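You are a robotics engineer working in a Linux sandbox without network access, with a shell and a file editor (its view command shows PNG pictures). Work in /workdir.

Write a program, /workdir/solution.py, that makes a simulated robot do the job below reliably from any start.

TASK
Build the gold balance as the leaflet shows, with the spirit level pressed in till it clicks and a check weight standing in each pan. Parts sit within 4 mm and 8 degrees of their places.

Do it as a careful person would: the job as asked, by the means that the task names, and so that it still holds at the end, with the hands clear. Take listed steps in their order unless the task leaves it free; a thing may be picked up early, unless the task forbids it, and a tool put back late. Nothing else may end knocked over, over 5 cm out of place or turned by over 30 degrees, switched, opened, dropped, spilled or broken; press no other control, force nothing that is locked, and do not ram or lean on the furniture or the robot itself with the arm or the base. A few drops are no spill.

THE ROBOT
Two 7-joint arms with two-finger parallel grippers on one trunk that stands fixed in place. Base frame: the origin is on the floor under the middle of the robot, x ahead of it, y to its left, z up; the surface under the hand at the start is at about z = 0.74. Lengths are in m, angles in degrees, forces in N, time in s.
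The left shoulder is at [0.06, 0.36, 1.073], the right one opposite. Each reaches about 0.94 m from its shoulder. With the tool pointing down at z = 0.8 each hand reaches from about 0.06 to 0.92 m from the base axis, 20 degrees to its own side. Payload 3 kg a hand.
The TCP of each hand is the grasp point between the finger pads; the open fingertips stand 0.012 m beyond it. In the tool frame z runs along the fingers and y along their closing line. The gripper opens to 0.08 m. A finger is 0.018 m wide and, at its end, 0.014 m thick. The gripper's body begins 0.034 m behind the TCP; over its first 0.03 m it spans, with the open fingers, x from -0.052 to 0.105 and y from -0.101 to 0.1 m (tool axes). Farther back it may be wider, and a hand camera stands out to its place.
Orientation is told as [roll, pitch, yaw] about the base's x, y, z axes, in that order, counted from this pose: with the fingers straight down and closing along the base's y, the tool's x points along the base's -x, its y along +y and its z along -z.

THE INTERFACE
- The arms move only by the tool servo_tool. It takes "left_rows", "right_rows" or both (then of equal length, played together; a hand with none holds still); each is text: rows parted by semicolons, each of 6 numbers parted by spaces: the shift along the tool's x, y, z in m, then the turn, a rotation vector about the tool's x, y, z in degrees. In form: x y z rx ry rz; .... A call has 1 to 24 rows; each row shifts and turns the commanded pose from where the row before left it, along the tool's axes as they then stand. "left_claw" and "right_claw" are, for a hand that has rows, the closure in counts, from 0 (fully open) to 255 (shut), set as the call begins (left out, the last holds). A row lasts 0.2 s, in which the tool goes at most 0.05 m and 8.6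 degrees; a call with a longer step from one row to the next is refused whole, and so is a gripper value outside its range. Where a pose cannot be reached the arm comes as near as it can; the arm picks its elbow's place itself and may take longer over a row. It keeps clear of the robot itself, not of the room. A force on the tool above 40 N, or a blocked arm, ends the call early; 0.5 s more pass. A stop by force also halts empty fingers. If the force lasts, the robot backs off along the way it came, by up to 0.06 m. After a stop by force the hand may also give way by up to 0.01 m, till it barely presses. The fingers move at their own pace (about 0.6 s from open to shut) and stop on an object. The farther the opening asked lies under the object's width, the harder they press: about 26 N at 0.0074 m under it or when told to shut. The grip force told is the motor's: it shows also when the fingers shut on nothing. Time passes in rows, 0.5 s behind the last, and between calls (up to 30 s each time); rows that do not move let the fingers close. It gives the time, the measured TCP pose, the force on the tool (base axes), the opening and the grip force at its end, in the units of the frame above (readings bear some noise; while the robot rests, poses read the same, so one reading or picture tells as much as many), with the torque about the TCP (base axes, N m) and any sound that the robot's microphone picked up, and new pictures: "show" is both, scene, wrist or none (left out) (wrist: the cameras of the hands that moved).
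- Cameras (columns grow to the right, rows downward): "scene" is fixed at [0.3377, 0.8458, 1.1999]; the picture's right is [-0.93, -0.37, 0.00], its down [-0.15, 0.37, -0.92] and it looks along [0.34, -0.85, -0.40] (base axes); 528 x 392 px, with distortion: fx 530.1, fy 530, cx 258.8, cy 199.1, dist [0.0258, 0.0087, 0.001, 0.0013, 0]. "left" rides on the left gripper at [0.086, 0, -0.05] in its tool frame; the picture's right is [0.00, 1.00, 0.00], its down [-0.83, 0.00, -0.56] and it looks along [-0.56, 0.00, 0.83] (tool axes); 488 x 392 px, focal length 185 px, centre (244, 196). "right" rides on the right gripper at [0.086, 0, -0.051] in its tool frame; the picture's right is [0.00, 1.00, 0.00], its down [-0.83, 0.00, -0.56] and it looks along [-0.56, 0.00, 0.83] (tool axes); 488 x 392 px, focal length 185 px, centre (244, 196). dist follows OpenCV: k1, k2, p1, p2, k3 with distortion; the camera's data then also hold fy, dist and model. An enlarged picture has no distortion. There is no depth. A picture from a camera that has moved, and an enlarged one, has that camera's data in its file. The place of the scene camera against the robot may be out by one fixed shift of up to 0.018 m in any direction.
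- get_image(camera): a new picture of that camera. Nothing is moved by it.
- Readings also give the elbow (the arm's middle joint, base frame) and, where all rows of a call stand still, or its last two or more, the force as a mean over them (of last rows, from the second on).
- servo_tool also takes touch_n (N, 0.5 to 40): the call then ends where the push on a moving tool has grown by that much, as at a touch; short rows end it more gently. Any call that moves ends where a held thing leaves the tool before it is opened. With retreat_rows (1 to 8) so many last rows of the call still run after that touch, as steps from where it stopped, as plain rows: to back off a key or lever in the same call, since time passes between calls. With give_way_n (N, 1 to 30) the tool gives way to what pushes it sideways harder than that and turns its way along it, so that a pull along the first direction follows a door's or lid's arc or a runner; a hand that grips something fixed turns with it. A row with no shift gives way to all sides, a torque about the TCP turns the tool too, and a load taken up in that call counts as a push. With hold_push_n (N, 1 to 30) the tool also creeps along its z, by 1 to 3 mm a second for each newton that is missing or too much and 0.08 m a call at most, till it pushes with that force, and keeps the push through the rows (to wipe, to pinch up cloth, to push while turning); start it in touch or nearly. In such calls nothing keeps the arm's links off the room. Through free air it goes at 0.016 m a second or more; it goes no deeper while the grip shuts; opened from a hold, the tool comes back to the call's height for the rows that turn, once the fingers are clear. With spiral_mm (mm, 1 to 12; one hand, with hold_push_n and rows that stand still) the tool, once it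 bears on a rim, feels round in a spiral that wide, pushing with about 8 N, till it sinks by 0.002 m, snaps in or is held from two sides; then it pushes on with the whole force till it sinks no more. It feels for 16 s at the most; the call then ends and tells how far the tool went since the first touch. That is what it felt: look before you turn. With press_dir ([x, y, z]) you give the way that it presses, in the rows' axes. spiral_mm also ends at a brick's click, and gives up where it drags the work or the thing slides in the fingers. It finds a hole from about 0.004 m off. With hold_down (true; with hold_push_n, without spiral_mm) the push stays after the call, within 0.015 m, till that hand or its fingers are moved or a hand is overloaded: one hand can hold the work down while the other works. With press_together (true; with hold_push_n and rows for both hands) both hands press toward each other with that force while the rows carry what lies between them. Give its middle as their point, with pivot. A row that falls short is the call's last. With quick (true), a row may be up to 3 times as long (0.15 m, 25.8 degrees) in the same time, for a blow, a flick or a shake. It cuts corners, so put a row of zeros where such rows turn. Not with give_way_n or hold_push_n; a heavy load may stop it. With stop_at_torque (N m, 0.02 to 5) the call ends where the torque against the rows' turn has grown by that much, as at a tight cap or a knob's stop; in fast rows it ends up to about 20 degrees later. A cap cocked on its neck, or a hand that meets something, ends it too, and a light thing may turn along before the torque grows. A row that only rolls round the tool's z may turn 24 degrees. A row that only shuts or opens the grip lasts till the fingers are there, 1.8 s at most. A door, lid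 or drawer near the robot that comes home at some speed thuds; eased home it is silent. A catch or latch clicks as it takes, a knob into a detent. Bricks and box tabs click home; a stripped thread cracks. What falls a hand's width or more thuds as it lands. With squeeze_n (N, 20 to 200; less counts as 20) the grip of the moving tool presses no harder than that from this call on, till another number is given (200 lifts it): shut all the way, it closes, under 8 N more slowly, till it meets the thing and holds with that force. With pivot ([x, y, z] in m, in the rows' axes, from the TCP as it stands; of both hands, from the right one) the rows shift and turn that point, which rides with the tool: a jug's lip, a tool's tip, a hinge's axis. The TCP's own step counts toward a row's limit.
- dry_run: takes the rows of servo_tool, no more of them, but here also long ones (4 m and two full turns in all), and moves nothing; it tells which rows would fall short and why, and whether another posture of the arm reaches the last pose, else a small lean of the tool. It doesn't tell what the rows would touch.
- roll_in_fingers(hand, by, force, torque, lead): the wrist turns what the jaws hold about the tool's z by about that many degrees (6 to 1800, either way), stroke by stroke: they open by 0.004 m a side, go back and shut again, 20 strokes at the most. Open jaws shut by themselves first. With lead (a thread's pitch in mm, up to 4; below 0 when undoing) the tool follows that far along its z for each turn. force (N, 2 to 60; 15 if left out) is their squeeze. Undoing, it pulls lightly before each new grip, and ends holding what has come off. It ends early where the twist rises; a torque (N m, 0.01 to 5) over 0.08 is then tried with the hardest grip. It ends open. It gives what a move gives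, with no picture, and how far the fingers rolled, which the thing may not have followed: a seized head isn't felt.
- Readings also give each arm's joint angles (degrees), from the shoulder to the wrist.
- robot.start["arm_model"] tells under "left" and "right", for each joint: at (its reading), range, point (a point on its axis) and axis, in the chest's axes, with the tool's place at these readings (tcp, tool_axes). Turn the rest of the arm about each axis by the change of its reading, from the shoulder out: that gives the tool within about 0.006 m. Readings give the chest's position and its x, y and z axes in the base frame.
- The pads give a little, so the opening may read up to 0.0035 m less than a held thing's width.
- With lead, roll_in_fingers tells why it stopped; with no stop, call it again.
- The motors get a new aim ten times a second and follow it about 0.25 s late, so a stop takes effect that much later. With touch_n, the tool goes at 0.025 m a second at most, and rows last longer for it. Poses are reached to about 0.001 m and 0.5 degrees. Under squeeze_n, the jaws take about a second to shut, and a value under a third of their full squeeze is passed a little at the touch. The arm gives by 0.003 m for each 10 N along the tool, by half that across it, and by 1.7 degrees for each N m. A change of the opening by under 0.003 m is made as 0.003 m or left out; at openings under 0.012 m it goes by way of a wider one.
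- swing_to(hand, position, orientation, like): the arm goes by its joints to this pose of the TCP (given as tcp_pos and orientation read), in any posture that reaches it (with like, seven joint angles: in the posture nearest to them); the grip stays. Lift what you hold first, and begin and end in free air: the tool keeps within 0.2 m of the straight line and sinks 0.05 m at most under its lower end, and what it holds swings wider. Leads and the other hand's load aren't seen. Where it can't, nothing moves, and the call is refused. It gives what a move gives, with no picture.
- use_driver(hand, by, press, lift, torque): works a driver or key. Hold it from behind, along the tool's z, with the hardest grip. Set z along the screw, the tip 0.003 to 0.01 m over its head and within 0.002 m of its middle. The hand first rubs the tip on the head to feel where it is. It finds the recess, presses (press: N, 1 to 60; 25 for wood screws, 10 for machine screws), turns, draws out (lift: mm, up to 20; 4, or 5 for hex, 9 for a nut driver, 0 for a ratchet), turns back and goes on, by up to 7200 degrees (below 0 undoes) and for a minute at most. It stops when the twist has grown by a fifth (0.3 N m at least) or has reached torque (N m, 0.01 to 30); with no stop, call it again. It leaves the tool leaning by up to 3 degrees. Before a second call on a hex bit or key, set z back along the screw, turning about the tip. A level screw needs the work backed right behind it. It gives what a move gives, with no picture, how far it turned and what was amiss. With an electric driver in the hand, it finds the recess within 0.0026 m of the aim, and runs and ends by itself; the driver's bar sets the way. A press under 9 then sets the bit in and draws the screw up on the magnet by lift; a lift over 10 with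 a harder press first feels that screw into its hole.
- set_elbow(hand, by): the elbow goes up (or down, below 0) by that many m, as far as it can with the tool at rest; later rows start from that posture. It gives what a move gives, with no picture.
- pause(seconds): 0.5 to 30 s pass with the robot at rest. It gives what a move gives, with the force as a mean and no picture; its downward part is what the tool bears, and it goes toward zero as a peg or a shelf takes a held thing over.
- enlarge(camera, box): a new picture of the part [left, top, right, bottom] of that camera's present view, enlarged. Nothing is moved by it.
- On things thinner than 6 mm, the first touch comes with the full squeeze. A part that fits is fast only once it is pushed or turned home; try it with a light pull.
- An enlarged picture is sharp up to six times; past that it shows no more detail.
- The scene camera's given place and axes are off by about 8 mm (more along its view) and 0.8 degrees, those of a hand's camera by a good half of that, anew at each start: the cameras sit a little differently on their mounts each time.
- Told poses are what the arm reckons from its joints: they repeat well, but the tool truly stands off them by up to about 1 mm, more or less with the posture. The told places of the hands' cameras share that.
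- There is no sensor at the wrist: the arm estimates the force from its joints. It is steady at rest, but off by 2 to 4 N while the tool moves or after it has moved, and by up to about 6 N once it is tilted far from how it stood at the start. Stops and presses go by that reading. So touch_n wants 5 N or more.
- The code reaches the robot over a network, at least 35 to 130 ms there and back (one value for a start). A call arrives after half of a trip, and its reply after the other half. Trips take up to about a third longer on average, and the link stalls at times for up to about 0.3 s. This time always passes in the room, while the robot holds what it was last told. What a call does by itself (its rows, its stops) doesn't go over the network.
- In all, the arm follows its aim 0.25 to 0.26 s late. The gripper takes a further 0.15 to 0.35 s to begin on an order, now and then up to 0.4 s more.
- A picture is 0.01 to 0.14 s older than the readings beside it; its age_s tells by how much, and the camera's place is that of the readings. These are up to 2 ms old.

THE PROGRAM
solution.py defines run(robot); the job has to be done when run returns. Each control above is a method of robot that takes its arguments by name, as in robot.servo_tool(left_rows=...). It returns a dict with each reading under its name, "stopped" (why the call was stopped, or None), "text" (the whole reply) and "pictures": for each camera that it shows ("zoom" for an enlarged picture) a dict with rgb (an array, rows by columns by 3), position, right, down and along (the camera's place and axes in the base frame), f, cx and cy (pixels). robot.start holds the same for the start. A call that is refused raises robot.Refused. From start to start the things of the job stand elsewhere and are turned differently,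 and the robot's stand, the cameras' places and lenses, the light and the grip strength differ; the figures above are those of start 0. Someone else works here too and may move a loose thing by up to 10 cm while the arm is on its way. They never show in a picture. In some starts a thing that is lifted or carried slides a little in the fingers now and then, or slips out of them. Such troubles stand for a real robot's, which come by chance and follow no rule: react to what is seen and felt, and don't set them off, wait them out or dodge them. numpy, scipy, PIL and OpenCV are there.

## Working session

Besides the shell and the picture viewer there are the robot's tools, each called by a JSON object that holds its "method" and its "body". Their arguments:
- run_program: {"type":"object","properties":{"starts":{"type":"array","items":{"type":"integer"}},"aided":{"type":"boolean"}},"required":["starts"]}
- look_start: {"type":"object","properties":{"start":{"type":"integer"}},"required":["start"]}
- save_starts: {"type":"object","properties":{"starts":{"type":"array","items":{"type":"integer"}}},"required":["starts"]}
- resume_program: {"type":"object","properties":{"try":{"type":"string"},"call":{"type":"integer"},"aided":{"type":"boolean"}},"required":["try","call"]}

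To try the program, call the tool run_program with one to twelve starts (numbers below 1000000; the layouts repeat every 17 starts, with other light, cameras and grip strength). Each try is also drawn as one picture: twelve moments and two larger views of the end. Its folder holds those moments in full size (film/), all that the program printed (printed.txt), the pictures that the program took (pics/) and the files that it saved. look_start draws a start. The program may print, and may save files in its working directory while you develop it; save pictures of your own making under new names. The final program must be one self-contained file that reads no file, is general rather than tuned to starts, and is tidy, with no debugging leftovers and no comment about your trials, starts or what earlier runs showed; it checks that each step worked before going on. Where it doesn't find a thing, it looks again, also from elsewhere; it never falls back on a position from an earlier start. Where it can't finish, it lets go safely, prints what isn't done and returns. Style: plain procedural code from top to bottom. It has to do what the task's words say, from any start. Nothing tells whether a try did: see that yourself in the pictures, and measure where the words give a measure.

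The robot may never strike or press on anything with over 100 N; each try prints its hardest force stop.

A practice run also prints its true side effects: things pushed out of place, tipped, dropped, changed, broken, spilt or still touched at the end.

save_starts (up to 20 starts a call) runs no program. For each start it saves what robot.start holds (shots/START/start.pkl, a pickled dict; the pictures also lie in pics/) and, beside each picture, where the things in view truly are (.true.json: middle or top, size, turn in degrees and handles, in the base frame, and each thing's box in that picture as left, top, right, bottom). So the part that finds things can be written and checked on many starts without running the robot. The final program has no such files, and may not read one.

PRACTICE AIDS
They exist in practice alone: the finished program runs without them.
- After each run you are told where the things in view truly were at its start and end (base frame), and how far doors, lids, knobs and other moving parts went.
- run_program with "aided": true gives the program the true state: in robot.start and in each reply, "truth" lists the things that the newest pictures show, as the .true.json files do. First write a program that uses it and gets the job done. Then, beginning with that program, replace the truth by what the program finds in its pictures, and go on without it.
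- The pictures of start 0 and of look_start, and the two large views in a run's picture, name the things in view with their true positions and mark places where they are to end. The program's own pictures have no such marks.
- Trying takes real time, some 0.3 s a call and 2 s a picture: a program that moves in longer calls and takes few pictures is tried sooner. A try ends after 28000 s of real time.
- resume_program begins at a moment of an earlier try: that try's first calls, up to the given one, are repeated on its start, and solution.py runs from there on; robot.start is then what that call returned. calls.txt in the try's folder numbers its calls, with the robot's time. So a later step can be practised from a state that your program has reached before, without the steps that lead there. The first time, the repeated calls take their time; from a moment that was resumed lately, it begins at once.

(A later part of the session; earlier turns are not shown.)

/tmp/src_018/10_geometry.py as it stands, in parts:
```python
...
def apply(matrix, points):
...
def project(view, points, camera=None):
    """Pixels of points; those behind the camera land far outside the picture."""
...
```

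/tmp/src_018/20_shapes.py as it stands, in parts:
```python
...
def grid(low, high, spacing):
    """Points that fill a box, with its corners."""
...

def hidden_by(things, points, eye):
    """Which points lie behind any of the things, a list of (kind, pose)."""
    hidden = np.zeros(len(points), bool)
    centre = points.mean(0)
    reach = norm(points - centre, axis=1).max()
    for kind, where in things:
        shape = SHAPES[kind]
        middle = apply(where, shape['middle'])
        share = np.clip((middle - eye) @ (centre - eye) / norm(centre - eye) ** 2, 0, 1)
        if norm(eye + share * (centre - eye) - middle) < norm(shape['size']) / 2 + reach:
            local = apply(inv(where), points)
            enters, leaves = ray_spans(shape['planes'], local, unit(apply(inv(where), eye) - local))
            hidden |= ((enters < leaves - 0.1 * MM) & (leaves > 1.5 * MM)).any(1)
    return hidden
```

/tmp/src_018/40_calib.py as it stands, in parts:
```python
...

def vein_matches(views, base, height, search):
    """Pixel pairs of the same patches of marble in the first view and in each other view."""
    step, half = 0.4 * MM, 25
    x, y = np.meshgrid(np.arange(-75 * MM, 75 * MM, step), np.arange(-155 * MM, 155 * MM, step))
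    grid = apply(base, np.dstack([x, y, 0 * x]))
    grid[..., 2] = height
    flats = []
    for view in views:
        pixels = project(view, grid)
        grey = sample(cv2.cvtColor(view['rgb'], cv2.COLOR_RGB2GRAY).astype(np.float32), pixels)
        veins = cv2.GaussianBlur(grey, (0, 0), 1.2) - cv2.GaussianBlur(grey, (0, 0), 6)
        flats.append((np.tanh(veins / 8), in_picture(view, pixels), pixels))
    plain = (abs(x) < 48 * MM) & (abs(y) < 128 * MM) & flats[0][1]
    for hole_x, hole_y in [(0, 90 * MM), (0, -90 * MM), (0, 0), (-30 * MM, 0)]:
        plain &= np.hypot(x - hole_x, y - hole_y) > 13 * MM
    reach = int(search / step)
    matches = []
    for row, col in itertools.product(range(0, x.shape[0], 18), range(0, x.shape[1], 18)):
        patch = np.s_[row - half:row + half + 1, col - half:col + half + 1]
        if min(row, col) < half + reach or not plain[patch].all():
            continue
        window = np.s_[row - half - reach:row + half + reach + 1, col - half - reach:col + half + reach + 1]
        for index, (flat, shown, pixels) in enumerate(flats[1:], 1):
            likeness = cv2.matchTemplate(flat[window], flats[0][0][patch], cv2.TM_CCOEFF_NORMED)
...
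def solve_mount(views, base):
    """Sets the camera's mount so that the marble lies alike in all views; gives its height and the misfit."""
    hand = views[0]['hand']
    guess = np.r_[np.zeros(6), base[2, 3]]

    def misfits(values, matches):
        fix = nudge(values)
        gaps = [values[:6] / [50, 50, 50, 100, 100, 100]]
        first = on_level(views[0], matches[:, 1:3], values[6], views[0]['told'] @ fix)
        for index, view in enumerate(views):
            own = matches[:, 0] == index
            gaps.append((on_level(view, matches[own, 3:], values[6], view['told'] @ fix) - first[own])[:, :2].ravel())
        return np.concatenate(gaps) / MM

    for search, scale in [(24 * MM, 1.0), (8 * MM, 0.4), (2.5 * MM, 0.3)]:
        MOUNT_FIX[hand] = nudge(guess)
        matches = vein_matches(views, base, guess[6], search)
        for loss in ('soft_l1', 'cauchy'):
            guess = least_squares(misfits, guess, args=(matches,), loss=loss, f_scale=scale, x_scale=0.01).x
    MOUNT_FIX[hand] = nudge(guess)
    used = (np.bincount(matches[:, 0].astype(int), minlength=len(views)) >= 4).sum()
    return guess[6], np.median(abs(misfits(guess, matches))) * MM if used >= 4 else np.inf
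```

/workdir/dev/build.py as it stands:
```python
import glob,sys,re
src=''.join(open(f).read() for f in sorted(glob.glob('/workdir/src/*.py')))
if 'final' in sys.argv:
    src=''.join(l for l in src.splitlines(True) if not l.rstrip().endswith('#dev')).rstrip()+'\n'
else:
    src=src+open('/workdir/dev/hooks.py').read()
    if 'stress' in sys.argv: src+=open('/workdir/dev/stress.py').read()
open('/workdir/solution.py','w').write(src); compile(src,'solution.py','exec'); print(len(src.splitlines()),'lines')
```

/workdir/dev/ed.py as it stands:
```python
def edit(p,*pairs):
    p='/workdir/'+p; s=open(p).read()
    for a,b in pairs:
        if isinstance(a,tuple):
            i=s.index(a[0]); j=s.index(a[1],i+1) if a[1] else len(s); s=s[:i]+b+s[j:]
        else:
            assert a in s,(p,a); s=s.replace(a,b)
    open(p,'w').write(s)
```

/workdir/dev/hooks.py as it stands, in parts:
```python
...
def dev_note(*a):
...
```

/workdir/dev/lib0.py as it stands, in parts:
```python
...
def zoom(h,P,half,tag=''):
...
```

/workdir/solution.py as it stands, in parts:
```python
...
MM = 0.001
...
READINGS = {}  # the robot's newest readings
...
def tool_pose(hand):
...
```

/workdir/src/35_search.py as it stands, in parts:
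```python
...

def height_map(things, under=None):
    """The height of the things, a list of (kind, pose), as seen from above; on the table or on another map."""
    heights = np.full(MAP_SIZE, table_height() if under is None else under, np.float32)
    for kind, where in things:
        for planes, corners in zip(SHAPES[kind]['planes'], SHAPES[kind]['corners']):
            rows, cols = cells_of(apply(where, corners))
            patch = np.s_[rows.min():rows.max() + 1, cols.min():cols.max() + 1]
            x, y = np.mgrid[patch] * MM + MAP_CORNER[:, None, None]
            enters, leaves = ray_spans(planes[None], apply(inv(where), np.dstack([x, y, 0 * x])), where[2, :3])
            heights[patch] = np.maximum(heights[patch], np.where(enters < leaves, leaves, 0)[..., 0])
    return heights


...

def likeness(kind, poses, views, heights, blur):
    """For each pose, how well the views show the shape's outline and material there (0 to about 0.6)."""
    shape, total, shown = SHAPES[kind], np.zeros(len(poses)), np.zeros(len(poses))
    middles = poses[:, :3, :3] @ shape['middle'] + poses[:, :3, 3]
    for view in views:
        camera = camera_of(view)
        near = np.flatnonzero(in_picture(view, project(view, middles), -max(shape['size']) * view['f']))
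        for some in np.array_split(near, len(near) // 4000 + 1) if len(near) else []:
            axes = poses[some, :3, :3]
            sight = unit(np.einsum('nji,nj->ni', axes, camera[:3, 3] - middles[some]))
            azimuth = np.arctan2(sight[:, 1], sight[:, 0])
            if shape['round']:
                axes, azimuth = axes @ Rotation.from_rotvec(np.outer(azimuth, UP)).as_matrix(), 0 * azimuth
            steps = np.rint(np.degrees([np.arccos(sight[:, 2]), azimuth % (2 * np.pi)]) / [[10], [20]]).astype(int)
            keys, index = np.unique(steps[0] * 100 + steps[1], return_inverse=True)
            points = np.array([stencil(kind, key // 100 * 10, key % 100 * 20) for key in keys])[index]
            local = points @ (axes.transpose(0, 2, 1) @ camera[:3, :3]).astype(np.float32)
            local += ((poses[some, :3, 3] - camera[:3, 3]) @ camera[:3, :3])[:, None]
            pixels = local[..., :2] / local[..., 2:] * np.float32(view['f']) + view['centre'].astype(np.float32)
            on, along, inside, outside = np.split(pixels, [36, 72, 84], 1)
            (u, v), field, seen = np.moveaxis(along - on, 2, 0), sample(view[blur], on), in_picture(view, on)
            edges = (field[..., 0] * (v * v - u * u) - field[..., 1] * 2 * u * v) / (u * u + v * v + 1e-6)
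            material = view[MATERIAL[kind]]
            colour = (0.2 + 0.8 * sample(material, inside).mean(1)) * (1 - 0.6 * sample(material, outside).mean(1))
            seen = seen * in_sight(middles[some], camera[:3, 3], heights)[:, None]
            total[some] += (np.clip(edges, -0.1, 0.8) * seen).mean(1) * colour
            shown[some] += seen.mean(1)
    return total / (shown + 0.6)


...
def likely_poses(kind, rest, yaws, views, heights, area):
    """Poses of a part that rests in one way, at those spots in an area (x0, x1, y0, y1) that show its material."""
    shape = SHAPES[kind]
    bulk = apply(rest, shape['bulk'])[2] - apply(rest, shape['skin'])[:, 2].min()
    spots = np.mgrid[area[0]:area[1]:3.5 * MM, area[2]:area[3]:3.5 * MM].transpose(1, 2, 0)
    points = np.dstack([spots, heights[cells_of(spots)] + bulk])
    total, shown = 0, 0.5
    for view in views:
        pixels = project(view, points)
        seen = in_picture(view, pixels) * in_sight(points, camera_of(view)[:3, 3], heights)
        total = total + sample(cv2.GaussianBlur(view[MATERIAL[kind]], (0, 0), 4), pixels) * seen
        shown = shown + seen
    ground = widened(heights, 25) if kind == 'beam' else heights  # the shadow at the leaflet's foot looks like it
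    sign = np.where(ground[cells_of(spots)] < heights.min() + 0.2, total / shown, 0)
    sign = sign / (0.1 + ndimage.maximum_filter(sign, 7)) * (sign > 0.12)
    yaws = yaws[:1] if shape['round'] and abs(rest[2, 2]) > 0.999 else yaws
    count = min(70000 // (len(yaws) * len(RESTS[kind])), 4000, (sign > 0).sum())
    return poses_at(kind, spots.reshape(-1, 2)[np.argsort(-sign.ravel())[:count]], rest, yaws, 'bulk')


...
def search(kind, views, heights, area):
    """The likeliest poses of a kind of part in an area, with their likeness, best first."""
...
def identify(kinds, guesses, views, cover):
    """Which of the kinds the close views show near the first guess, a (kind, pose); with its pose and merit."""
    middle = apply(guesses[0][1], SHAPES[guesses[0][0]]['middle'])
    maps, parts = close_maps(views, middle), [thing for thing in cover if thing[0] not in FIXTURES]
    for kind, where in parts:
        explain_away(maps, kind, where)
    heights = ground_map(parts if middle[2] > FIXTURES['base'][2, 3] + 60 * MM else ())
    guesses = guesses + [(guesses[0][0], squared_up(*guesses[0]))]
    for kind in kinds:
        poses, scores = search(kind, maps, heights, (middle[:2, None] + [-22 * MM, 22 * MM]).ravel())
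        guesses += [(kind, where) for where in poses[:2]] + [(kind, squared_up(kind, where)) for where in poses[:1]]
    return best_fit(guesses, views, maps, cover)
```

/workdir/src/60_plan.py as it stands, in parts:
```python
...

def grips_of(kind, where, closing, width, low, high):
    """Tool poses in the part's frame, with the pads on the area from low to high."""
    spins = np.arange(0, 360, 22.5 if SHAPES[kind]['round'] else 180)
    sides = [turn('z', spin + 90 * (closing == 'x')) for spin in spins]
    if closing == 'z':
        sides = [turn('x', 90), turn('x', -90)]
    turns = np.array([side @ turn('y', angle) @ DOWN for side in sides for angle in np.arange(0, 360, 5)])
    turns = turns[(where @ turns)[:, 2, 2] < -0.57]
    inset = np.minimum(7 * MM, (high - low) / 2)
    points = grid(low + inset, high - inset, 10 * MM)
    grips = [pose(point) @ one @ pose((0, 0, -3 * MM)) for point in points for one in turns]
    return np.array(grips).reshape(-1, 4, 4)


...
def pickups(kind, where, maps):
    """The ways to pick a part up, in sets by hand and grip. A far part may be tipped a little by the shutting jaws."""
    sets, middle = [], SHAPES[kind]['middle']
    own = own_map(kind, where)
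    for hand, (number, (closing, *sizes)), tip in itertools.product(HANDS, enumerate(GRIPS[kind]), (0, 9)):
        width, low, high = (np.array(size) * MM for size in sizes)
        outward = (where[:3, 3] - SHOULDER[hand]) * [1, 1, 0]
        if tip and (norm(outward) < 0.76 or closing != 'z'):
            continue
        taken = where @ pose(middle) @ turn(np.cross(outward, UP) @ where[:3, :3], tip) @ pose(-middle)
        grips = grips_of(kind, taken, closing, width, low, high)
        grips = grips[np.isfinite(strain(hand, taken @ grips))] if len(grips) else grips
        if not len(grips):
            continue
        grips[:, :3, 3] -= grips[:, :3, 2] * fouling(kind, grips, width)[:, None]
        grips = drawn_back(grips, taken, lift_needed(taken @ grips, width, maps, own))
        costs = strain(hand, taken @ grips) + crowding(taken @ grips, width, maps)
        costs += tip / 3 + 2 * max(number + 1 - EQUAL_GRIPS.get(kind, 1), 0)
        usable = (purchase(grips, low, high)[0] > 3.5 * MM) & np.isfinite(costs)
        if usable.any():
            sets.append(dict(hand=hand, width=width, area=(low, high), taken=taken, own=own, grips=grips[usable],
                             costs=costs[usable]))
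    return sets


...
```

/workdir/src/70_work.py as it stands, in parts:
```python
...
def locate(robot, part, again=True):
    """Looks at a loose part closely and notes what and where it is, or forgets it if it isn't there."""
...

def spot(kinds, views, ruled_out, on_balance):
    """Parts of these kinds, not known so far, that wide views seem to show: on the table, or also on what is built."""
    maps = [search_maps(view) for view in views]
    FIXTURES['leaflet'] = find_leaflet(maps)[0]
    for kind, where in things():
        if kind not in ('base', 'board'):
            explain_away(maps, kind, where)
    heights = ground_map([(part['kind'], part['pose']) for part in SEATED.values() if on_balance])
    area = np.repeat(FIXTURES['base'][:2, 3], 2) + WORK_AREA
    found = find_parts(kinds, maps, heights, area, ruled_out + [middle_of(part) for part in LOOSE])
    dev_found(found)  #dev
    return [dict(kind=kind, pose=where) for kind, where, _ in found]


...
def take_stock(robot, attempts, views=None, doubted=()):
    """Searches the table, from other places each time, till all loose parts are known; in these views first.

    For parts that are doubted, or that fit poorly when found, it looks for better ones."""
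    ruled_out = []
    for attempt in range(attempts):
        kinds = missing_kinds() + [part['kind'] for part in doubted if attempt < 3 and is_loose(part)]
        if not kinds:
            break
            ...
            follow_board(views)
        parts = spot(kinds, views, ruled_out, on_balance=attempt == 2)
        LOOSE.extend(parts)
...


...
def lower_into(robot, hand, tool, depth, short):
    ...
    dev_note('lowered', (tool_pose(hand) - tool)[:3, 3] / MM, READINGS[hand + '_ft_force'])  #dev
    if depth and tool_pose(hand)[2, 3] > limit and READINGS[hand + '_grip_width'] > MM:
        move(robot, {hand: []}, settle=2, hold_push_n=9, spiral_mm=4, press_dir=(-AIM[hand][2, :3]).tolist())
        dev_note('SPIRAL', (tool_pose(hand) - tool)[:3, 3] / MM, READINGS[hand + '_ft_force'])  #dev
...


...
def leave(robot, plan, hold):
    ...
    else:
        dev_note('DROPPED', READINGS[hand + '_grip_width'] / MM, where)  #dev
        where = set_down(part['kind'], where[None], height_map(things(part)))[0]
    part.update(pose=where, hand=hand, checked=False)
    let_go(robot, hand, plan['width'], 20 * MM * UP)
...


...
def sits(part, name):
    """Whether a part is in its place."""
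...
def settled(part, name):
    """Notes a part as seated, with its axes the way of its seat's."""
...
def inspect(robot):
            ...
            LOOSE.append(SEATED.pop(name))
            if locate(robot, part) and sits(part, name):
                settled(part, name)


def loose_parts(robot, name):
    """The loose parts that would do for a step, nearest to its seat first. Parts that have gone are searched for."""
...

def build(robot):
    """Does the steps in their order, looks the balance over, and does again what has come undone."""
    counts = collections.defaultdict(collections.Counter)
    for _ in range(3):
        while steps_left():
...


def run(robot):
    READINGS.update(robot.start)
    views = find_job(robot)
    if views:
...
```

```bash
cd /workdir && grep -n "grips_of\|spot(" dev/*.py src/*.py | cut -c1-150; python - <<'E'
exec(open('/workdir/dev/ed.py').read())
edit('src/20_shapes.py',
('''def hidden_by(things, points, eye):
    """Which points lie behind any of the things, a list of (kind, pose)."""''','''def hidden_by(cover, points, eye):
    """Which points lie behind any of the covering things, a list of (kind, pose)."""'''),
("    for kind, where in things:\n","    for kind, where in cover:\n"))
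edit('src/35_search.py',
('''def height_map(things, under=None):
    """The height of the things, a list''','''def height_map(bodies, under=None):
    """The height of the bodies, a list'''),
("    for kind, where in things:\n","    for kind, where in bodies:\n"),
("        poses, scores = search(kind, maps, heights, (middle","        poses, _ = search(kind, maps, heights, (middle"))
edit('src/40_calib.py',
("def vein_matches(views, base, height, search):","def vein_matches(views, base, height, leeway):"),
("""    grid = apply(base, np.dstack([x, y, 0 * x]))
    grid[..., 2] = height""","""    points = apply(base, np.dstack([x, y, 0 * x]))
    points[..., 2] = height"""),
("project(view, grid)","project(view, points)"),
("int(search / step)","int(leeway / step)"),
("likeness","match"),
("for search, scale in","for leeway, scale in"),("guess[6], search)","guess[6], leeway)"))
edit('src/60_plan.py',("def grips_of(kind, where, closing, width, low, high):","def grips_of(kind, where, closing, low, high):"),
("grips_of(kind, taken, closing, width, low, high)","grips_of(kind, taken, closing, low, high)"))
edit('src/70_work.py',("def spot(kinds,","def new_parts(kinds,"),("parts = spot(kinds,","parts = new_parts(kinds,"),
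("def run(robot):\n","def run(robot):\n    \"\"\"Finds the job, builds the balance, takes the hands clear and tells how it went.\"\"\"\n"))
E
sed -n 18,32p src/40_calib.py; python dev/build.py && (time python dev/t26.py all 018_start57 018_start72 2>&1 | tail -20)
```

```text
dev/t14.py:8:  g=grips_of(kind,where,closing,width,low,high)
dev/t20.py:7:    found=spot(missing_kinds(),views,[],False); out=[]
src/60_plan.py:30:def grips_of(kind, where, closing, width, low, high):
src/60_plan.py:107:        grips = grips_of(kind, taken, closing, width, low, high)
src/70_work.py:117:def spot(kinds, views, ruled_out, on_balance):
src/70_work.py:156:        parts = spot(kinds, views, ruled_out, on_balance=attempt == 2)
    reach = int(leeway / step)
    matches = []
    for row, col in itertools.product(range(0, x.shape[0], 18), range(0, x.shape[1], 18)):
        patch = np.s_[row - half:row + half + 1, col - half:col + half + 1]
        if min(row, col) < half + reach or not plain[patch].all():
            continue
        window = np.s_[row - half - reach:row + half + reach + 1, col - half - reach:col + half + reach + 1]
        for index, (flat, shown, pixels) in enumerate(flats[1:], 1):
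            match = cv2.matchTemplate(flat[window], flats[0][0][patch], cv2.TM_CCOEFF_NORMED)
            i, j = np.unravel_index(match.argmax(), match.shape)
            if match[i, j] < 0.65 or not (0 < i < match.shape[0] - 1 and 0 < j < match.shape[1] - 1):
                continue
            r, c = row - reach + i, col - reach + j
            if shown[r - half:r + half + 1, c - half:c + half + 1].all():
                spot = [[[c + peak_shift(*match[i, j - 1:j + 2]), r + peak_shift(*match[i - 1:i + 2, j])]]]
2185 lines
018_start57 37 checked
018_start72 34 checked
real	3m19.202s
user	3m49.721s
sys	0m4.349s
```

```bash
cd /workdir && sed -i 's/found=spot(/found=new_parts(/' dev/t20.py && python dev/build.py final && cp solution.py /tmp/sol_019.py
```

```text
2106 lines
```

{"method": "run_program", "body": {"starts": [102,103,104,107,109,110]}}

```text
start 102: the program ran to its end; ended at 1277 s after 598 calls; force stops 0; side effects: none; picture: runs/019_start102/film.png
truly, at the start (base frame, m): balance pillar middle [0.836, 0.11, 0.783], turned 9.0 degrees; gold balance beam middle [0.578, 0.21, 0.76], turned -98.0 degrees; index plate middle [0.652, 0.202, 0.787], turned -90.0 degrees; red pointer middle [0.653, 0.272, 0.777], turned -90.0 degrees; guide post middle [0.491, 0.255, 0.749], turned -89.0 degrees; trim collar middle [0.608, 0.144, 0.754], turned -74.0 degrees; pan carrier middle [0.815, -0.237, 0.754], turned 155.0 degrees; brass pan middle [0.622, -0.141, 0.761], turned -90.0 degrees; check weight middle [0.531, -0.286, 0.764], turned 17.0 degrees; guide post middle [0.585, 0.373, 0.783], turned -132.0 degrees; trim collar middle [0.553, 0.302, 0.754], turned 2.0 degrees; pan carrier middle [0.822, -0.195, 0.752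], turned 71.0 degrees; brass pan middle [0.596, 0.01, 0.761], turned 40.0 degrees; check weight middle [0.741, -0.342, 0.764], turned 21.0 degrees; spirit level middle [0.517, 0.309, 0.747], turned -174.0 degrees; balance job board middle [0.673, 0.012, 0.763], turned -90.0 degrees
truly, at the end (base frame, m): balance pillar middle [0.734, 0.013, 0.801], turned -90.0 degrees; gold balance beam middle [0.728, 0.013, 0.838], turned 90.0 degrees; index plate middle [0.744, 0.013, 0.856], turned -90.0 degrees; red pointer middle [0.728, 0.013, 0.858], turned -67.0 degrees; guide post middle [0.728, 0.105, 0.793], turned 76.0 degrees; trim collar middle [0.728, 0.058, 0.846], turned -101.0 degrees; pan carrier middle [0.729, -0.08, 0.832], turned 102.0 degrees; brass pan middle [0.729, -0.08, 0.862], turned -99.0 degrees; check weight middle [0.727, 0.104, 0.877], turned 44.0 degrees; guide post middle [0.728, -0.08, 0.793], turned 96.0 degrees; trim collar middle [0.728, -0.033, 0.846], turned -101.0 degrees; pan carrier middle [0.728, 0.105, 0.832], turned 34.0 degrees; brass pan middle [0.728, 0.105, 0.863], turned 57.0 degrees; check weight middle [0.729, -0.079, 0.877], turned 37.0 degrees; spirit level middle [0.695, 0.012, 0.775], turned -164.0 degrees
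The balance is built.

start 103: the program ran to its end; ended at 1164 s after 555 calls; force stops 0; side effects: none; picture: runs/019_start103/film.png
truly, at the start (base frame, m): balance pillar middle [0.871, 0.085, 0.792], turned -113.0 degrees; gold balance beam middle [0.57, 0.075, 0.759], turned -129.0 degrees; index plate middle [0.702, 0.202, 0.787], turned -90.0 degrees; red pointer middle [0.703, 0.272, 0.777], turned -90.0 degrees; guide post middle [0.674, 0.372, 0.783], turned 48.0 degrees; trim collar middle [0.852, 0.23, 0.754], turned 47.0 degrees; pan carrier middle [0.82, -0.277, 0.756], turned 11.0 degrees; brass pan middle [0.717, -0.263, 0.761], turned -17.0 degrees; check weight middle [0.685, 0.014, 0.764], turned -125.0 degrees; guide post middle [0.609, 0.418, 0.749], turned -178.0 degrees; trim collar middle [0.745, 0.34, 0.754], turned 178.0 degrees; pan carrier middle [0.872, -0.151, 0.753], turned -89.0 degrees; brass pan middle [0.683, -0.37, 0.756], turned 79.0 degrees; check weight middle [0.733, -0.186, 0.764], turned -99.0 degrees; spirit level middle [0.866, 0.402, 0.748], turned -3.0 degrees
truly, at the end (base frame, m): balance pillar middle [0.784, 0.012, 0.801], turned -90.0 degrees; gold balance beam middle [0.779, 0.012, 0.838], turned -89.0 degrees; index plate middle [0.797, 0.012, 0.856], turned -90.0 degrees; red pointer middle [0.779, 0.012, 0.858], turned -84.0 degrees; guide post middle [0.778, 0.104, 0.793], turned 7.0 degrees; trim collar middle [0.778, 0.058, 0.846], turned 10.0 degrees; pan carrier middle [0.779, -0.08, 0.832], turned -170.0 degrees; brass pan middle [0.779, 0.104, 0.863], turned -114.0 degrees; check weight middle [0.779, 0.104, 0.877], turned -144.0 degrees; guide post middle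 [0.778, -0.08, 0.793], turned 61.0 degrees; trim collar middle [0.779, -0.034, 0.846], turned 154.0 degrees; pan carrier middle [0.778, 0.104, 0.832], turned 79.0 degrees; brass pan middle [0.779, -0.08, 0.863], turned 171.0 degrees; check weight middle [0.779, -0.08, 0.877], turned -103.0 degrees; spirit level middle [0.745, 0.012, 0.775], turned -24.0 degrees
The balance is built.

start 104: the program ran to its end; ended at 1376 s after 725 calls; force stops 0; side effects: none; picture: runs/019_start104/film.png
truly, at the start (base frame, m): balance pillar middle [0.852, 0.248, 0.792], turned 13.0 degrees; gold balance beam middle [0.654, 0.023, 0.767], turned -75.0 degrees; index plate middle [0.702, 0.252, 0.787], turned -90.0 degrees; red pointer middle [0.703, 0.322, 0.777], turned -90.0 degrees; guide post middle [0.68, 0.422, 0.783], turned 139.0 degrees; trim collar middle [0.628, 0.409, 0.754], turned 0.0 degrees; pan carrier middle [0.875, -0.141, 0.765], turned -123.0 degrees; brass pan middle [0.734, -0.139, 0.761], turned 17.0 degrees; check weight middle [0.652, -0.284, 0.764], turned -118.0 degrees; guide post middle [0.656, 0.217, 0.783], turned 144.0 degrees; trim collar middle [0.663, 0.296, 0.754], turned 137.0 degrees; pan carrier middle [0.84, -0.247, 0.756], turned 12.0 degrees; brass pan middle [0.748, -0.278, 0.761], turned 26.0 degrees; check weight middle [0.549, 0.022, 0.749], turned -90.0 degrees; spirit level middle [0.822, 0.449, 0.748], turned 1.0 degrees; balance job board middle [0.723, 0.062, 0.763], turned -90.0 degrees
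truly, at the end (base frame, m): balance pillar middle [0.784, 0.063, 0.801], turned -90.0 degrees; gold balance beam middle [0.779, 0.063, 0.838], turned -90.0 degrees; index plate middle [0.799, 0.062, 0.856], turned -90.0 degrees; red pointer middle [0.778, 0.063, 0.858], turned -94.0 degrees; guide post middle [0.778, -0.03, 0.793], turned 134.0 degrees; trim collar middle [0.779, 0.017, 0.846], turned -84.0 degrees; pan carrier middle [0.779, 0.154, 0.832], turned -152.0 degrees; brass pan middle [0.779, 0.154, 0.863], turned 1.0 degrees; check weight middle [0.78, -0.027, 0.877], turned -155.0 degrees; guide post middle [0.778, 0.154, 0.793], turned 87.0 degrees; trim collar middle [0.778, 0.109, 0.846], turned 34.0 degrees; pan carrier middle [0.779, -0.029, 0.832], turned 169.0 degrees; brass pan middle [0.779, -0.029, 0.863], turned 35.0 degrees; check weight middle [0.778, 0.155, 0.877], turned 176.0 degrees; spirit level middle [0.745, 0.062, 0.775], turned 7.0 degrees
The balance is built.

start 107: the program ran to its end; ended at 1297 s after 672 calls; force stops 0; side effects: none; picture: runs/019_start107/film.png
truly, at the start (base frame, m): balance pillar middle [0.818, 0.197, 0.75], turned 96.0 degrees; gold balance beam middle [0.563, 0.062, 0.768], turned -90.0 degrees; index plate middle [0.602, 0.252, 0.787], turned -90.0 degrees; red pointer middle [0.603, 0.322, 0.777], turned -90.0 degrees; guide post middle [0.568, 0.257, 0.783], turned -132.0 degrees; trim collar middle [0.639, 0.219, 0.754], turned 69.0 degrees; pan carrier middle [0.731, -0.218, 0.756], turned -168.0 degrees; brass pan middle [0.538, -0.146, 0.761], turned -94.0 degrees; check weight middle [0.488, -0.01, 0.764], turned 143.0 degrees; guide post middle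 [0.53, 0.221, 0.783], turned -58.0 degrees; trim collar middle [0.574, 0.211, 0.754], turned 36.0 degrees; pan carrier middle [0.772, -0.212, 0.765], turned -30.0 degrees; brass pan middle [0.642, -0.252, 0.761], turned 86.0 degrees; check weight middle [0.601, 0.016, 0.764], turned -9.0 degrees; spirit level middle [0.521, 0.255, 0.756], turned 3.0 degrees; balance base middle [0.678, 0.062, 0.761], turned -90.0 degrees
truly, at the end (base frame, m): balance pillar middle [0.684, 0.062, 0.801], turned -90.0 degrees; gold balance beam middle [0.678, 0.062, 0.838], turned -90.0 degrees; index plate middle [0.698, 0.062, 0.856], turned -90.0 degrees; red pointer middle [0.678, 0.062, 0.858], turned -95.0 degrees; guide post middle [0.678, 0.154, 0.793], turned -157.0 degrees; trim collar middle [0.678, 0.108, 0.846], turned 115.0 degrees; pan carrier middle [0.679, 0.153, 0.832], turned 12.0 degrees; brass pan middle [0.679, 0.153, 0.863], turned -66.0 degrees; check weight middle [0.677, -0.029, 0.877], turned 125.0 degrees; guide post middle [0.678, -0.03, 0.793], turned -61.0 degrees; trim collar middle [0.678, 0.016, 0.846], turned 53.0 degrees; pan carrier middle [0.677, -0.029, 0.832], turned -124.0 degrees; brass pan middle [0.677, -0.029, 0.863], turned 92.0 degrees; check weight middle [0.679, 0.153, 0.877], turned -44.0 degrees; spirit level middle [0.645, 0.062, 0.775], turned -57.0 degrees
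The balance is built.

start 109: the program ran to its end; ended at 1196 s after 579 calls; force stops 0; side effects: none; picture: runs/019_start109/film.png
truly, at the start (base frame, m): balance pillar middle [0.699, 0.202, 0.794], turned -90.0 degrees; gold balance beam middle [0.554, 0.061, 0.768], turned 84.0 degrees; index plate middle [0.603, 0.202, 0.787], turned -90.0 degrees; red pointer middle [0.603, 0.272, 0.777], turned -90.0 degrees; guide post middle [0.646, 0.35, 0.783], turned 103.0 degrees; trim collar middle [0.505, 0.169, 0.754], turned -45.0 degrees; pan carrier middle [0.779, 0.088, 0.747], turned -128.0 degrees; brass pan middle [0.646, -0.22, 0.761], turned -5.0 degrees; check weight middle [0.614, -0.337, 0.764], turned 163.0 degrees; guide post middle [0.746, 0.266, 0.783], turned 12.0 degrees; trim collar middle [0.735, 0.391, 0.747], turned 1.0 degrees; pan carrier middle [0.762, -0.057, 0.755], turned -130.0 degrees; brass pan middle [0.509, -0.315, 0.761], turned 129.0 degrees; check weight middle [0.505, -0.131, 0.764], turned 114.0 degrees; spirit level middle [0.605, 0.091, 0.756], turned -171.0 degrees; balance base middle [0.678, 0.012, 0.761], turned -90.0 degrees
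truly, at the end (base frame, m): balance pillar middle [0.684, 0.012, 0.801], turned -90.0 degrees; gold balance beam middle [0.678, 0.012, 0.838], turned -90.0 degrees; index plate middle [0.694, 0.012, 0.856], turned -90.0 degrees; red pointer middle [0.679, 0.012, 0.858], turned -84.0 degrees; guide post middle [0.678, -0.08, 0.793], turned 48.0 degrees; trim collar middle [0.678, 0.058, 0.846], turned 19.0 degrees; pan carrier middle [0.678, 0.105, 0.832], turned -147.0 degrees; brass pan middle [0.679, 0.105, 0.863], turned 32.0 degrees; check weight middle [0.679, -0.08, 0.877], turned -174.0 degrees; guide post middle [0.678, 0.104, 0.793], turned -16.0 degrees; trim collar middle [0.678, -0.033, 0.846], turned -139.0 degrees; pan carrier middle [0.678, -0.08, 0.832], turned -168.0 degrees; brass pan middle [0.678, -0.08, 0.862], turned 150.0 degrees; check weight middle [0.68, 0.104, 0.877], turned 133.0 degrees; spirit level middle [0.645, 0.012, 0.775], turned 178.0 degrees
The balance is built.

start 110: the program ran to its end; ended at 1126 s after 545 calls; force stops 0; side effects: none; picture: runs/019_start110/film.png
truly, at the start (base frame, m): balance pillar middle [0.663, 0.074, 0.792], turned -25.0 degrees; gold balance beam middle [0.507, -0.314, 0.76], turned -3.0 degrees; index plate middle [0.555, 0.102, 0.787], turned -90.0 degrees; red pointer middle [0.553, 0.172, 0.777], turned -90.0 degrees; guide post middle [0.458, 0.12, 0.783], turned -111.0 degrees; trim collar middle [0.586, 0.067, 0.754], turned -109.0 degrees; pan carrier middle [0.726, -0.292, 0.765], turned -153.0 degrees; brass pan middle [0.57, -0.389, 0.761], turned -75.0 degrees; check weight middle [0.463, -0.099, 0.764], turned 122.0 degrees; guide post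 middle [0.477, 0.078, 0.783], turned -63.0 degrees; trim collar middle [0.419, 0.224, 0.745], turned 11.0 degrees; pan carrier middle [0.703, -0.346, 0.756], turned 145.0 degrees; brass pan middle [0.463, -0.427, 0.761], turned -110.0 degrees; check weight middle [0.533, -0.217, 0.764], turned 87.0 degrees; spirit level middle [0.672, 0.166, 0.756], turned -130.0 degrees; leaflet middle [0.915, -0.005, 0.873], turned -94.0 degrees
truly, at the end (base frame, m): balance pillar middle [0.633, -0.087, 0.801], turned -90.0 degrees; gold balance beam middle [0.627, -0.088, 0.838], turned 90.0 degrees; index plate middle [0.644, -0.087, 0.856], turned -90.0 degrees; red pointer middle [0.627, -0.088, 0.858], turned -158.0 degrees; guide post middle [0.627, -0.179, 0.793], turned -110.0 degrees; trim collar middle [0.627, -0.042, 0.846], turned -96.0 degrees; pan carrier middle [0.628, 0.004, 0.832], turned -123.0 degrees; brass pan middle [0.628, 0.003, 0.863], turned -39.0 degrees; check weight middle [0.628, 0.003, 0.877], turned 156.0 degrees; guide post middle [0.628, 0.004, 0.793], turned -92.0 degrees; trim collar middle [0.627, -0.134, 0.846], turned 26.0 degrees; pan carrier middle [0.627, -0.179, 0.832], turned 103.0 degrees; brass pan middle [0.627, -0.178, 0.862], turned -69.0 degrees; check weight middle [0.627, -0.177, 0.877], turned 68.0 degrees; spirit level middle [0.594, -0.087, 0.775], turned 100.0 degrees
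The balance is built.
```

View /workdir/runs/019_start104/film.png

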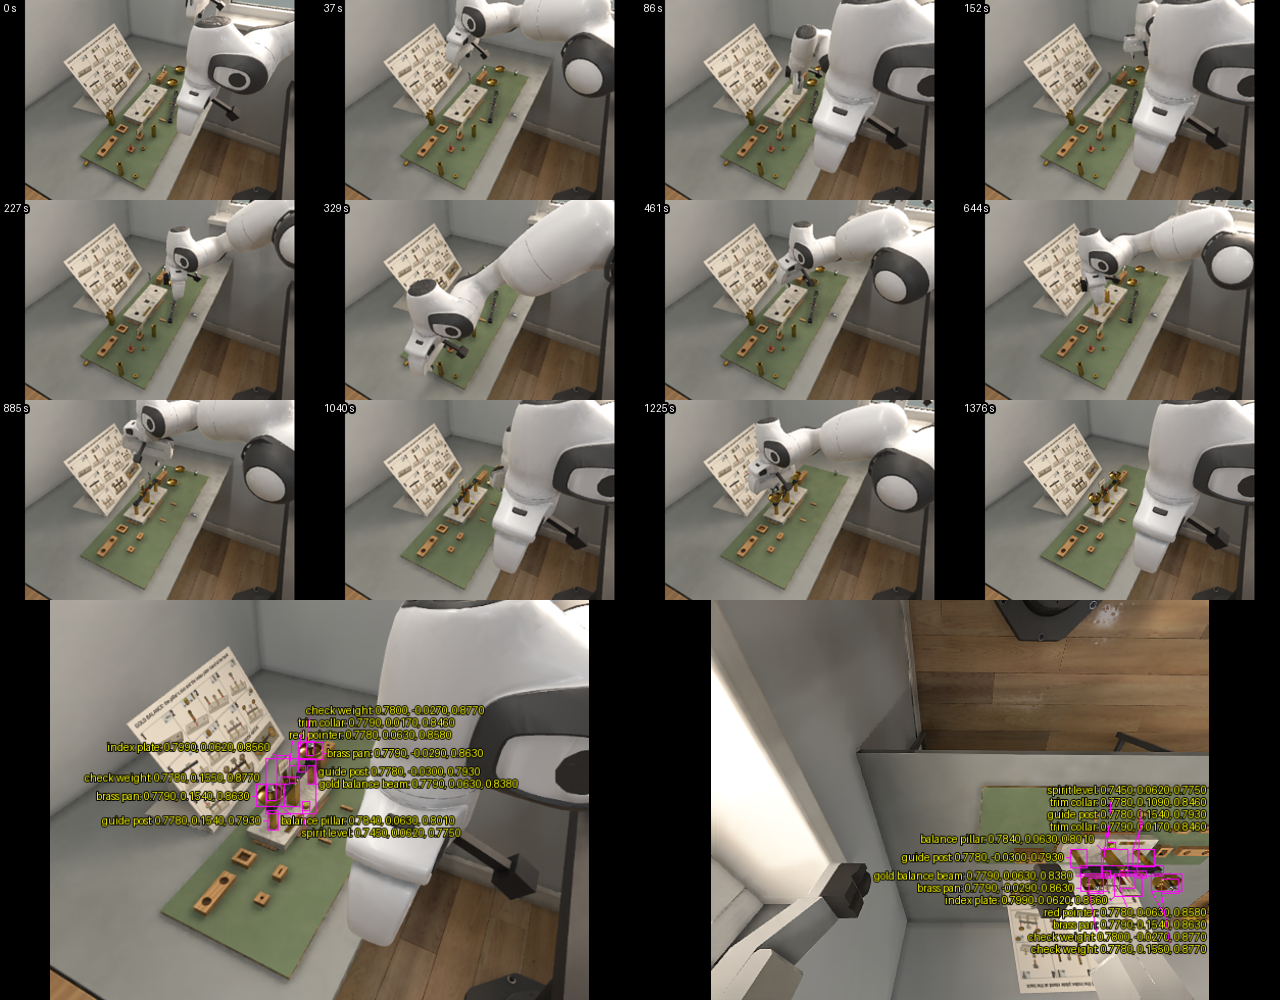

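```bash
cd /workdir; ls runs/019_start104 runs/019_start104/film | head -40; head -5 runs/019_start104/calls.txt | cut -c1-250; for d in runs/019*; do echo $d; grep -c "" $d/calls.txt; grep -i "thud\|left the tool\|passed its limit\|out of reach" $d/calls.txt | cut -c1-200 | head -8; done
```

```text
runs/019_start104:
calls.txt
film
film.png
pics
printed.txt
solution.py

runs/019_start104/film:
00_0s.png
01_37s.png
02_86s.png
03_152s.png
04_227s.png
05_329s.png
06_461s.png
07_644s.png
08_885s.png
09_1040s.png
10_1225s.png
11_1376s.png
1 0.8 s servo_tool
2 2.3 s swing_to
3 3.1 s servo_tool
4 5.5 s swing_to
5 8.5 s servo_tool
runs/019_start102
598
runs/019_start103
555
runs/019_start104
725
runs/019_start107
672
runs/019_start109
579
runs/019_start110
545
```

```bash
cd /workdir && cat runs/019*/calls.txt | cut -d' ' -f4- | cut -c1-70 | sed 's/[0-9]\+/N/g' | sort | uniq -c | sort -rn | head -20; ls runs/019_start104/pics | wc -l; ls runs/019_start104/pics | tail -4; cat runs/019_start104/pics/$(ls runs/019_start104/pics | grep json | tail -1) | head -30
```

```text
   2052 servo_tool
   1318 enlarge
    133 swing_to
    126 dry_run
     45 set_elbow
572
777_zoom.json
777_zoom.png
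779_zoom.json
779_zoom.png
{"position": [0.6791, -0.0111, 1.0008], "right": [0.2551, 0.9631, 0.0861], "down": [0.7263, -0.2497, 0.6403], "along": [0.6382, -0.1008, -0.7632], "f": 772.6, "cx": 269.0, "cy": 212.7, "age_s": 0.023}
```

```bash
cd /workdir; ls pics | head -30; ls shots | head -30; python - <<'E'
import json,glob
f=sorted(glob.glob('/workdir/shots/0/pics/*scene*.true.json'))
d=json.load(open(f[0]))
for t in (d if isinstance(d,list) else d.get('things',d)): print(json.dumps(t)[:420])
E
```

```text
0
1
10
11
12
13
14
15
16
2
3
4
5
6
7
8
9
{"name": "balance pillar", "centre": [0.836, 0.11, 0.783], "size": [0.021, 0.036, 0.086], "yaw": 9.0, "tilt": 0, "foot_top_z": [0.74, 0.826], "box": [137, 199, 158, 248]}
{"name": "gold balance beam", "centre": [0.578, 0.21, 0.76], "size": [0.204, 0.025, 0.022], "yaw": -98.0, "tilt": 0, "foot_top_z": [0.749, 0.771], "box": [218, 262, 298, 340]}
{"name": "index plate", "centre": [0.652, 0.202, 0.787], "size": [0.046, 0.003, 0.072], "yaw": -90.0, "tilt": 2, "foot_top_z": [0.751, 0.823], "box": [212, 239, 227, 281]}
{"name": "red pointer", "centre": [0.653, 0.272, 0.777], "size": [0.012, 0.012, 0.05], "yaw": -90.0, "tilt": 0, "foot_top_z": [0.752, 0.802], "box": [193, 280, 202, 308]}
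{"name": "guide post", "centre": [0.491, 0.255, 0.749], "size": [0.018, 0.018, 0.067], "yaw": -89.0, "tilt": 90, "foot_top_z": [0.738, 0.759], "box": [284, 320, 335, 344]}
{"name": "trim collar", "centre": [0.608, 0.144, 0.754], "size": [0.015, 0.015, 0.01], "yaw": -74.0, "tilt": 0, "foot_top_z": [0.749, 0.759], "box": [255, 267, 265, 277]}
{"name": "pan carrier", "centre": [0.815, -0.237, 0.754], "size": [0.018, 0.018, 0.05], "yaw": 155.0, "tilt": 69, "foot_top_z": [0.735, 0.773], "box": [228, 173, 247, 182]}
{"name": "brass pan", "centre": [0.622, -0.141, 0.761], "size": [0.058, 0.058, 0.023], "yaw": -90.0, "tilt": 0, "foot_top_z": [0.749, 0.772], "box": [290, 193, 318, 211]}
{"name": "check weight", "centre": [0.531, -0.286, 0.764], "size": [0.018, 0.018, 0.031], "yaw": 17.0, "tilt": 0, "foot_top_z": [0.749, 0.78], "box": [357, 177, 366, 193]}
{"name": "guide post", "centre": [0.585, 0.373, 0.783], "size": [0.018, 0.018, 0.067], "yaw": -132.0, "tilt": 0, "foot_top_z": [0.749, 0.816], "box": [199, 319, 216, 373]}
{"name": "trim collar", "centre": [0.553, 0.302, 0.754], "size": [0.015, 0.015, 0.01], "yaw": 2.0, "tilt": 0, "foot_top_z": [0.749, 0.759], "box": [249, 332, 260, 344]}
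{"name": "pan carrier", "centre": [0.822, -0.195, 0.752], "size": [0.018, 0.018, 0.05], "yaw": 71.0, "tilt": 99, "foot_top_z": [0.738, 0.765], "box": [217, 181, 238, 191]}
{"name": "brass pan", "centre": [0.596, 0.01, 0.761], "size": [0.058, 0.058, 0.023], "yaw": 40.0, "tilt": 0, "foot_top_z": [0.749, 0.772], "box": [277, 223, 309, 244]}
{"name": "check weight", "centre": [0.741, -0.342, 0.764], "size": [0.018, 0.018, 0.031], "yaw": 21.0, "tilt": 0, "foot_top_z": [0.749, 0.78], "box": [278, 158, 285, 172]}
{"name": "spirit level", "centre": [0.517, 0.309, 0.747], "size": [0.016, 0.016, 0.015], "yaw": -174.0, "tilt": 0, "foot_top_z": [0.74, 0.755], "box": [272, 343, 284, 360]}
{"name": "balance base", "centre": [0.728, 0.012, 0.761], "size": [0.26, 0.1, 0.024], "yaw": -90.0, "tilt": 0, "foot_top_z": [0.749, 0.773], "box": [168, 191, 274, 263]}
```

```bash
cd /workdir && ls runs | head -12; ls runs/001*/pics | grep png | head -40; ls runs/001*/ ; ls /tmp/*.png | head -40
```

```text
002_start0
003_start0
004_start0
005_start0
005_start3
005_start5
006_start0
007_start0
008_start1
008_start10
008_start12
008_start13
/tmp/a.png
/tmp/b.png
/tmp/c.png
/tmp/m0.png
/tmp/m1.png
/tmp/scenes.png
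/tmp/two.png
/tmp/v.png
/tmp/v1.png
/tmp/x.pngls: cannot access 'runs/001*/pics': No such file or directory
ls: cannot access 'runs/001*/': No such file or directory
```

```bash
cd /workdir && ls runs/002_start0/pics | grep png | head -60 | tr '\n' ' '; echo; sed -n 1,60p runs/002_start0/solution.py | cut -c1-160
```

```text
000_left.png 000_right.png 000_scene.png 001_zoom.png 002_zoom.png 003_zoom.png 004_zoom.png 005_zoom.png 006_zoom.png 007_zoom.png 008_zoom.png 009_zoom.png 010_zoom.png 
def run(robot):
    import cv2
    for i,b in enumerate([[0,60,210,290],[0,70,100,170],[80,70,180,170],[0,150,100,250],[80,150,190,260]]):
        r=robot.enlarge(camera='scene',box=b)
        print(r['text'], r['pictures']['zoom']['rgb'].shape)
    for i,b in enumerate([[230,210,440,392],[230,215,330,300],[320,215,420,300],[230,290,330,380],[320,290,420,380]]):
        r=robot.enlarge(camera='right',box=b)
        print(r['text'], r['pictures']['zoom']['rgb'].shape, {k:v for k,v in r['pictures']['zoom'].items() if k!='rgb'})
```

```bash
cd /workdir && python - <<'E'
import cv2,numpy as np,glob
fs=sorted(glob.glob('runs/003_start0/pics/*zoom.png')); print(len(fs),fs[:20])
ims=[cv2.resize(cv2.imread(f),(320,256)) for f in fs[:16]]
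while len(ims)%4: ims.append(ims[0]*0)
cv2.imwrite('/tmp/v.png',np.vstack([np.hstack(ims[i:i+4]) for i in range(0,len(ims),4)]))
E
```

```text
9 ['runs/003_start0/pics/004_zoom.png', 'runs/003_start0/pics/005_zoom.png', 'runs/003_start0/pics/006_zoom.png', 'runs/003_start0/pics/007_zoom.png', 'runs/003_start0/pics/008_zoom.png', 'runs/003_start0/pics/009_zoom.png', 'runs/003_start0/pics/010_zoom.png', 'runs/003_start0/pics/011_zoom.png', 'runs/003_start0/pics/012_zoom.png']
```

View /tmp/v.png

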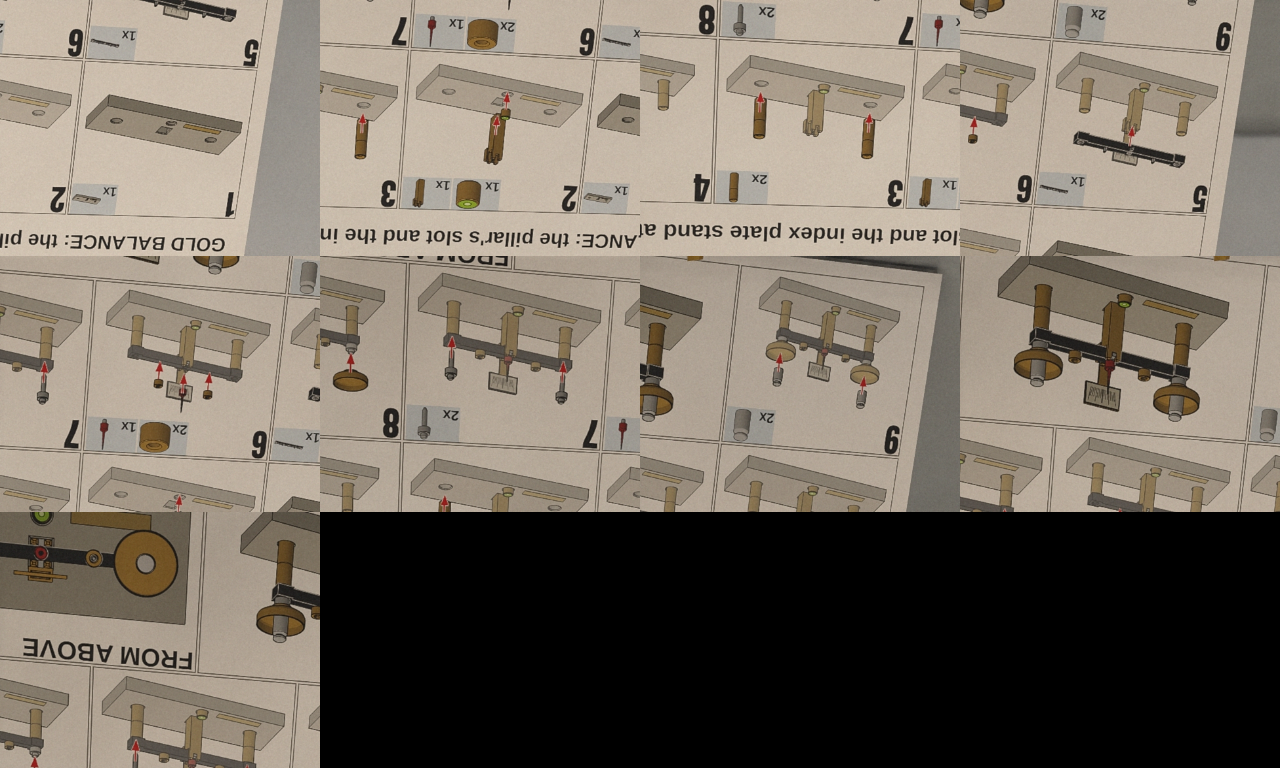

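```bash
cd /workdir && python - <<'E'
exec(open('/workdir/dev/ed.py').read())
edit('src/70_work.py',
("""    if depth and tool_pose(hand)[2, 3] > limit and READINGS[hand + '_grip_width'] > MM:
""","""    on_rim = depth and tool_pose(hand)[2, 3] > limit and 'out of reach' not in READINGS['text']
    if on_rim and READINGS[hand + '_grip_width'] > MM:
"""),
("""        dev_note('DROPPED', READINGS[hand + '_grip_width'] / MM, where)  #dev
""","""        dev_note('DROPPED', READINGS[hand + '_grip_width'] / MM, where)  #dev
        print(f"The {part['kind']} slipped out of the fingers.")
"""),
("""            if locate(robot, part) and sits(part, name):
                settled(part, name)
""","""            if locate(robot, part) and sits(part, name):
                settled(part, name)
            else:
                print(f'The {name} has come off its seat.')
"""),
("""        build(robot)
    for hand""","""        build(robot)
    else:
        print('The base was not found.')
    for hand"""))
E
grep -h "out of reach" runs/01[3-8]*/log.txt | cut -c1-170 | sort | uniq -c | sort -rn | head -20; python dev/build.py final && cp solution.py /tmp/sol_020.py && diff /tmp/sol_019.py solution.py
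```

```text
      3   call {'hold_push_n': 9, 'spiral_mm': 4} | right hand out of reach, approached as far as the arm can: row 2 (row 2: joint 6 at its end (1 is at the shoulder); short by 0
      2   call {'touch_n': 8} | right hand out of reach, approached as far as the arm can: row 1 (row 1: joint 6 at its end (1 is at the shoulder); short by 0.004 m and 0.0 degre
      2   call {'touch_n': 6} | right hand out of reach, approached as far as the arm can: row 2 (row 2: joint 6 at its end (1 is at the shoulder); short by 0.026 m and 0.0 degre
      2   call {'right_claw': 161} | right hand out of reach, approached as far as the arm can: row 16 (row 16: the arm is stretched; short by 0.006 m and 6.0 degrees)
      1   call {} | right hand out of reach, approached as far as the arm can: row 4 (row 4: the arm would meet the other arm; short by 0.029 m and 0.0 degrees)
      1   call {} | right hand out of reach, approached as far as the arm can: row 4 (row 4: the arm would meet the other arm; short by 0.02 m and 0.0 degrees)
      1   call {} | right hand out of reach, approached as far as the arm can: row 3 (row 3: joint 6 at its end (1 is at the shoulder); short by 0.004 m and 0.0 degrees)
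      1   call {} | right hand out of reach, approached as far as the arm can: row 1 (row 1: the arm would meet the other arm; short by 0.028 m and 0.0 degrees)
      1   call {} | right hand out of reach, approached as far as the arm can: row 1 (row 1: the arm would meet the other arm; short by 0.02 m and 0.0 degrees)
      1   call {} | left hand out of reach, approached as far as the arm can: row 4 (row 4: joint 6 at its end (1 is at the shoulder); short by 0.016 m and 0.0 degrees)
      1   call {} | left hand out of reach, approached as far as the arm can: row 3 (row 3: joint 6 at its end (1 is at the shoulder); short by 0.017 m and 0.0 degrees)
      1   call {'touch_n': 8} | right hand out of reach, approached as far as the arm can: row 1 (row 1: joint 6 at its end (1 is at the shoulder); short by 0.007 m and 0.0 degre
      1   call {'touch_n': 6} | right hand out of reach, approached as far as the arm can: row 1 (row 1: joint 6 at its end (1 is at the shoulder); short by 0.005 m and 0.0 degre
      1   call {'right_claw': 161} | right hand out of reach, approached as far as the arm can: row 6 (row 6: the arm is stretched; short by 0.008 m and 1.0 degrees)
      1   call {'right_claw': 161} | right hand out of reach, approached as far as the arm can: row 16 (row 16: the arm is stretched; short by 0.005 m and 6.0 degrees)
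2112 lines
1904c1904,1905
<     if depth and tool_pose(hand)[2, 3] > limit and READINGS[hand + '_grip_width'] > MM:
---
>     on_rim = depth and tool_pose(hand)[2, 3] > limit and 'out of reach' not in READINGS['text']
>     if on_rim and READINGS[hand + '_grip_width'] > MM:
1923a1925
>         print(f"The {part['kind']} slipped out of the fingers.")
2030a2033,2034
>             else:
>                 print(f'The {name} has come off its seat.')
2101a2106,2107
>     else:
>         print('The base was not found.')
```

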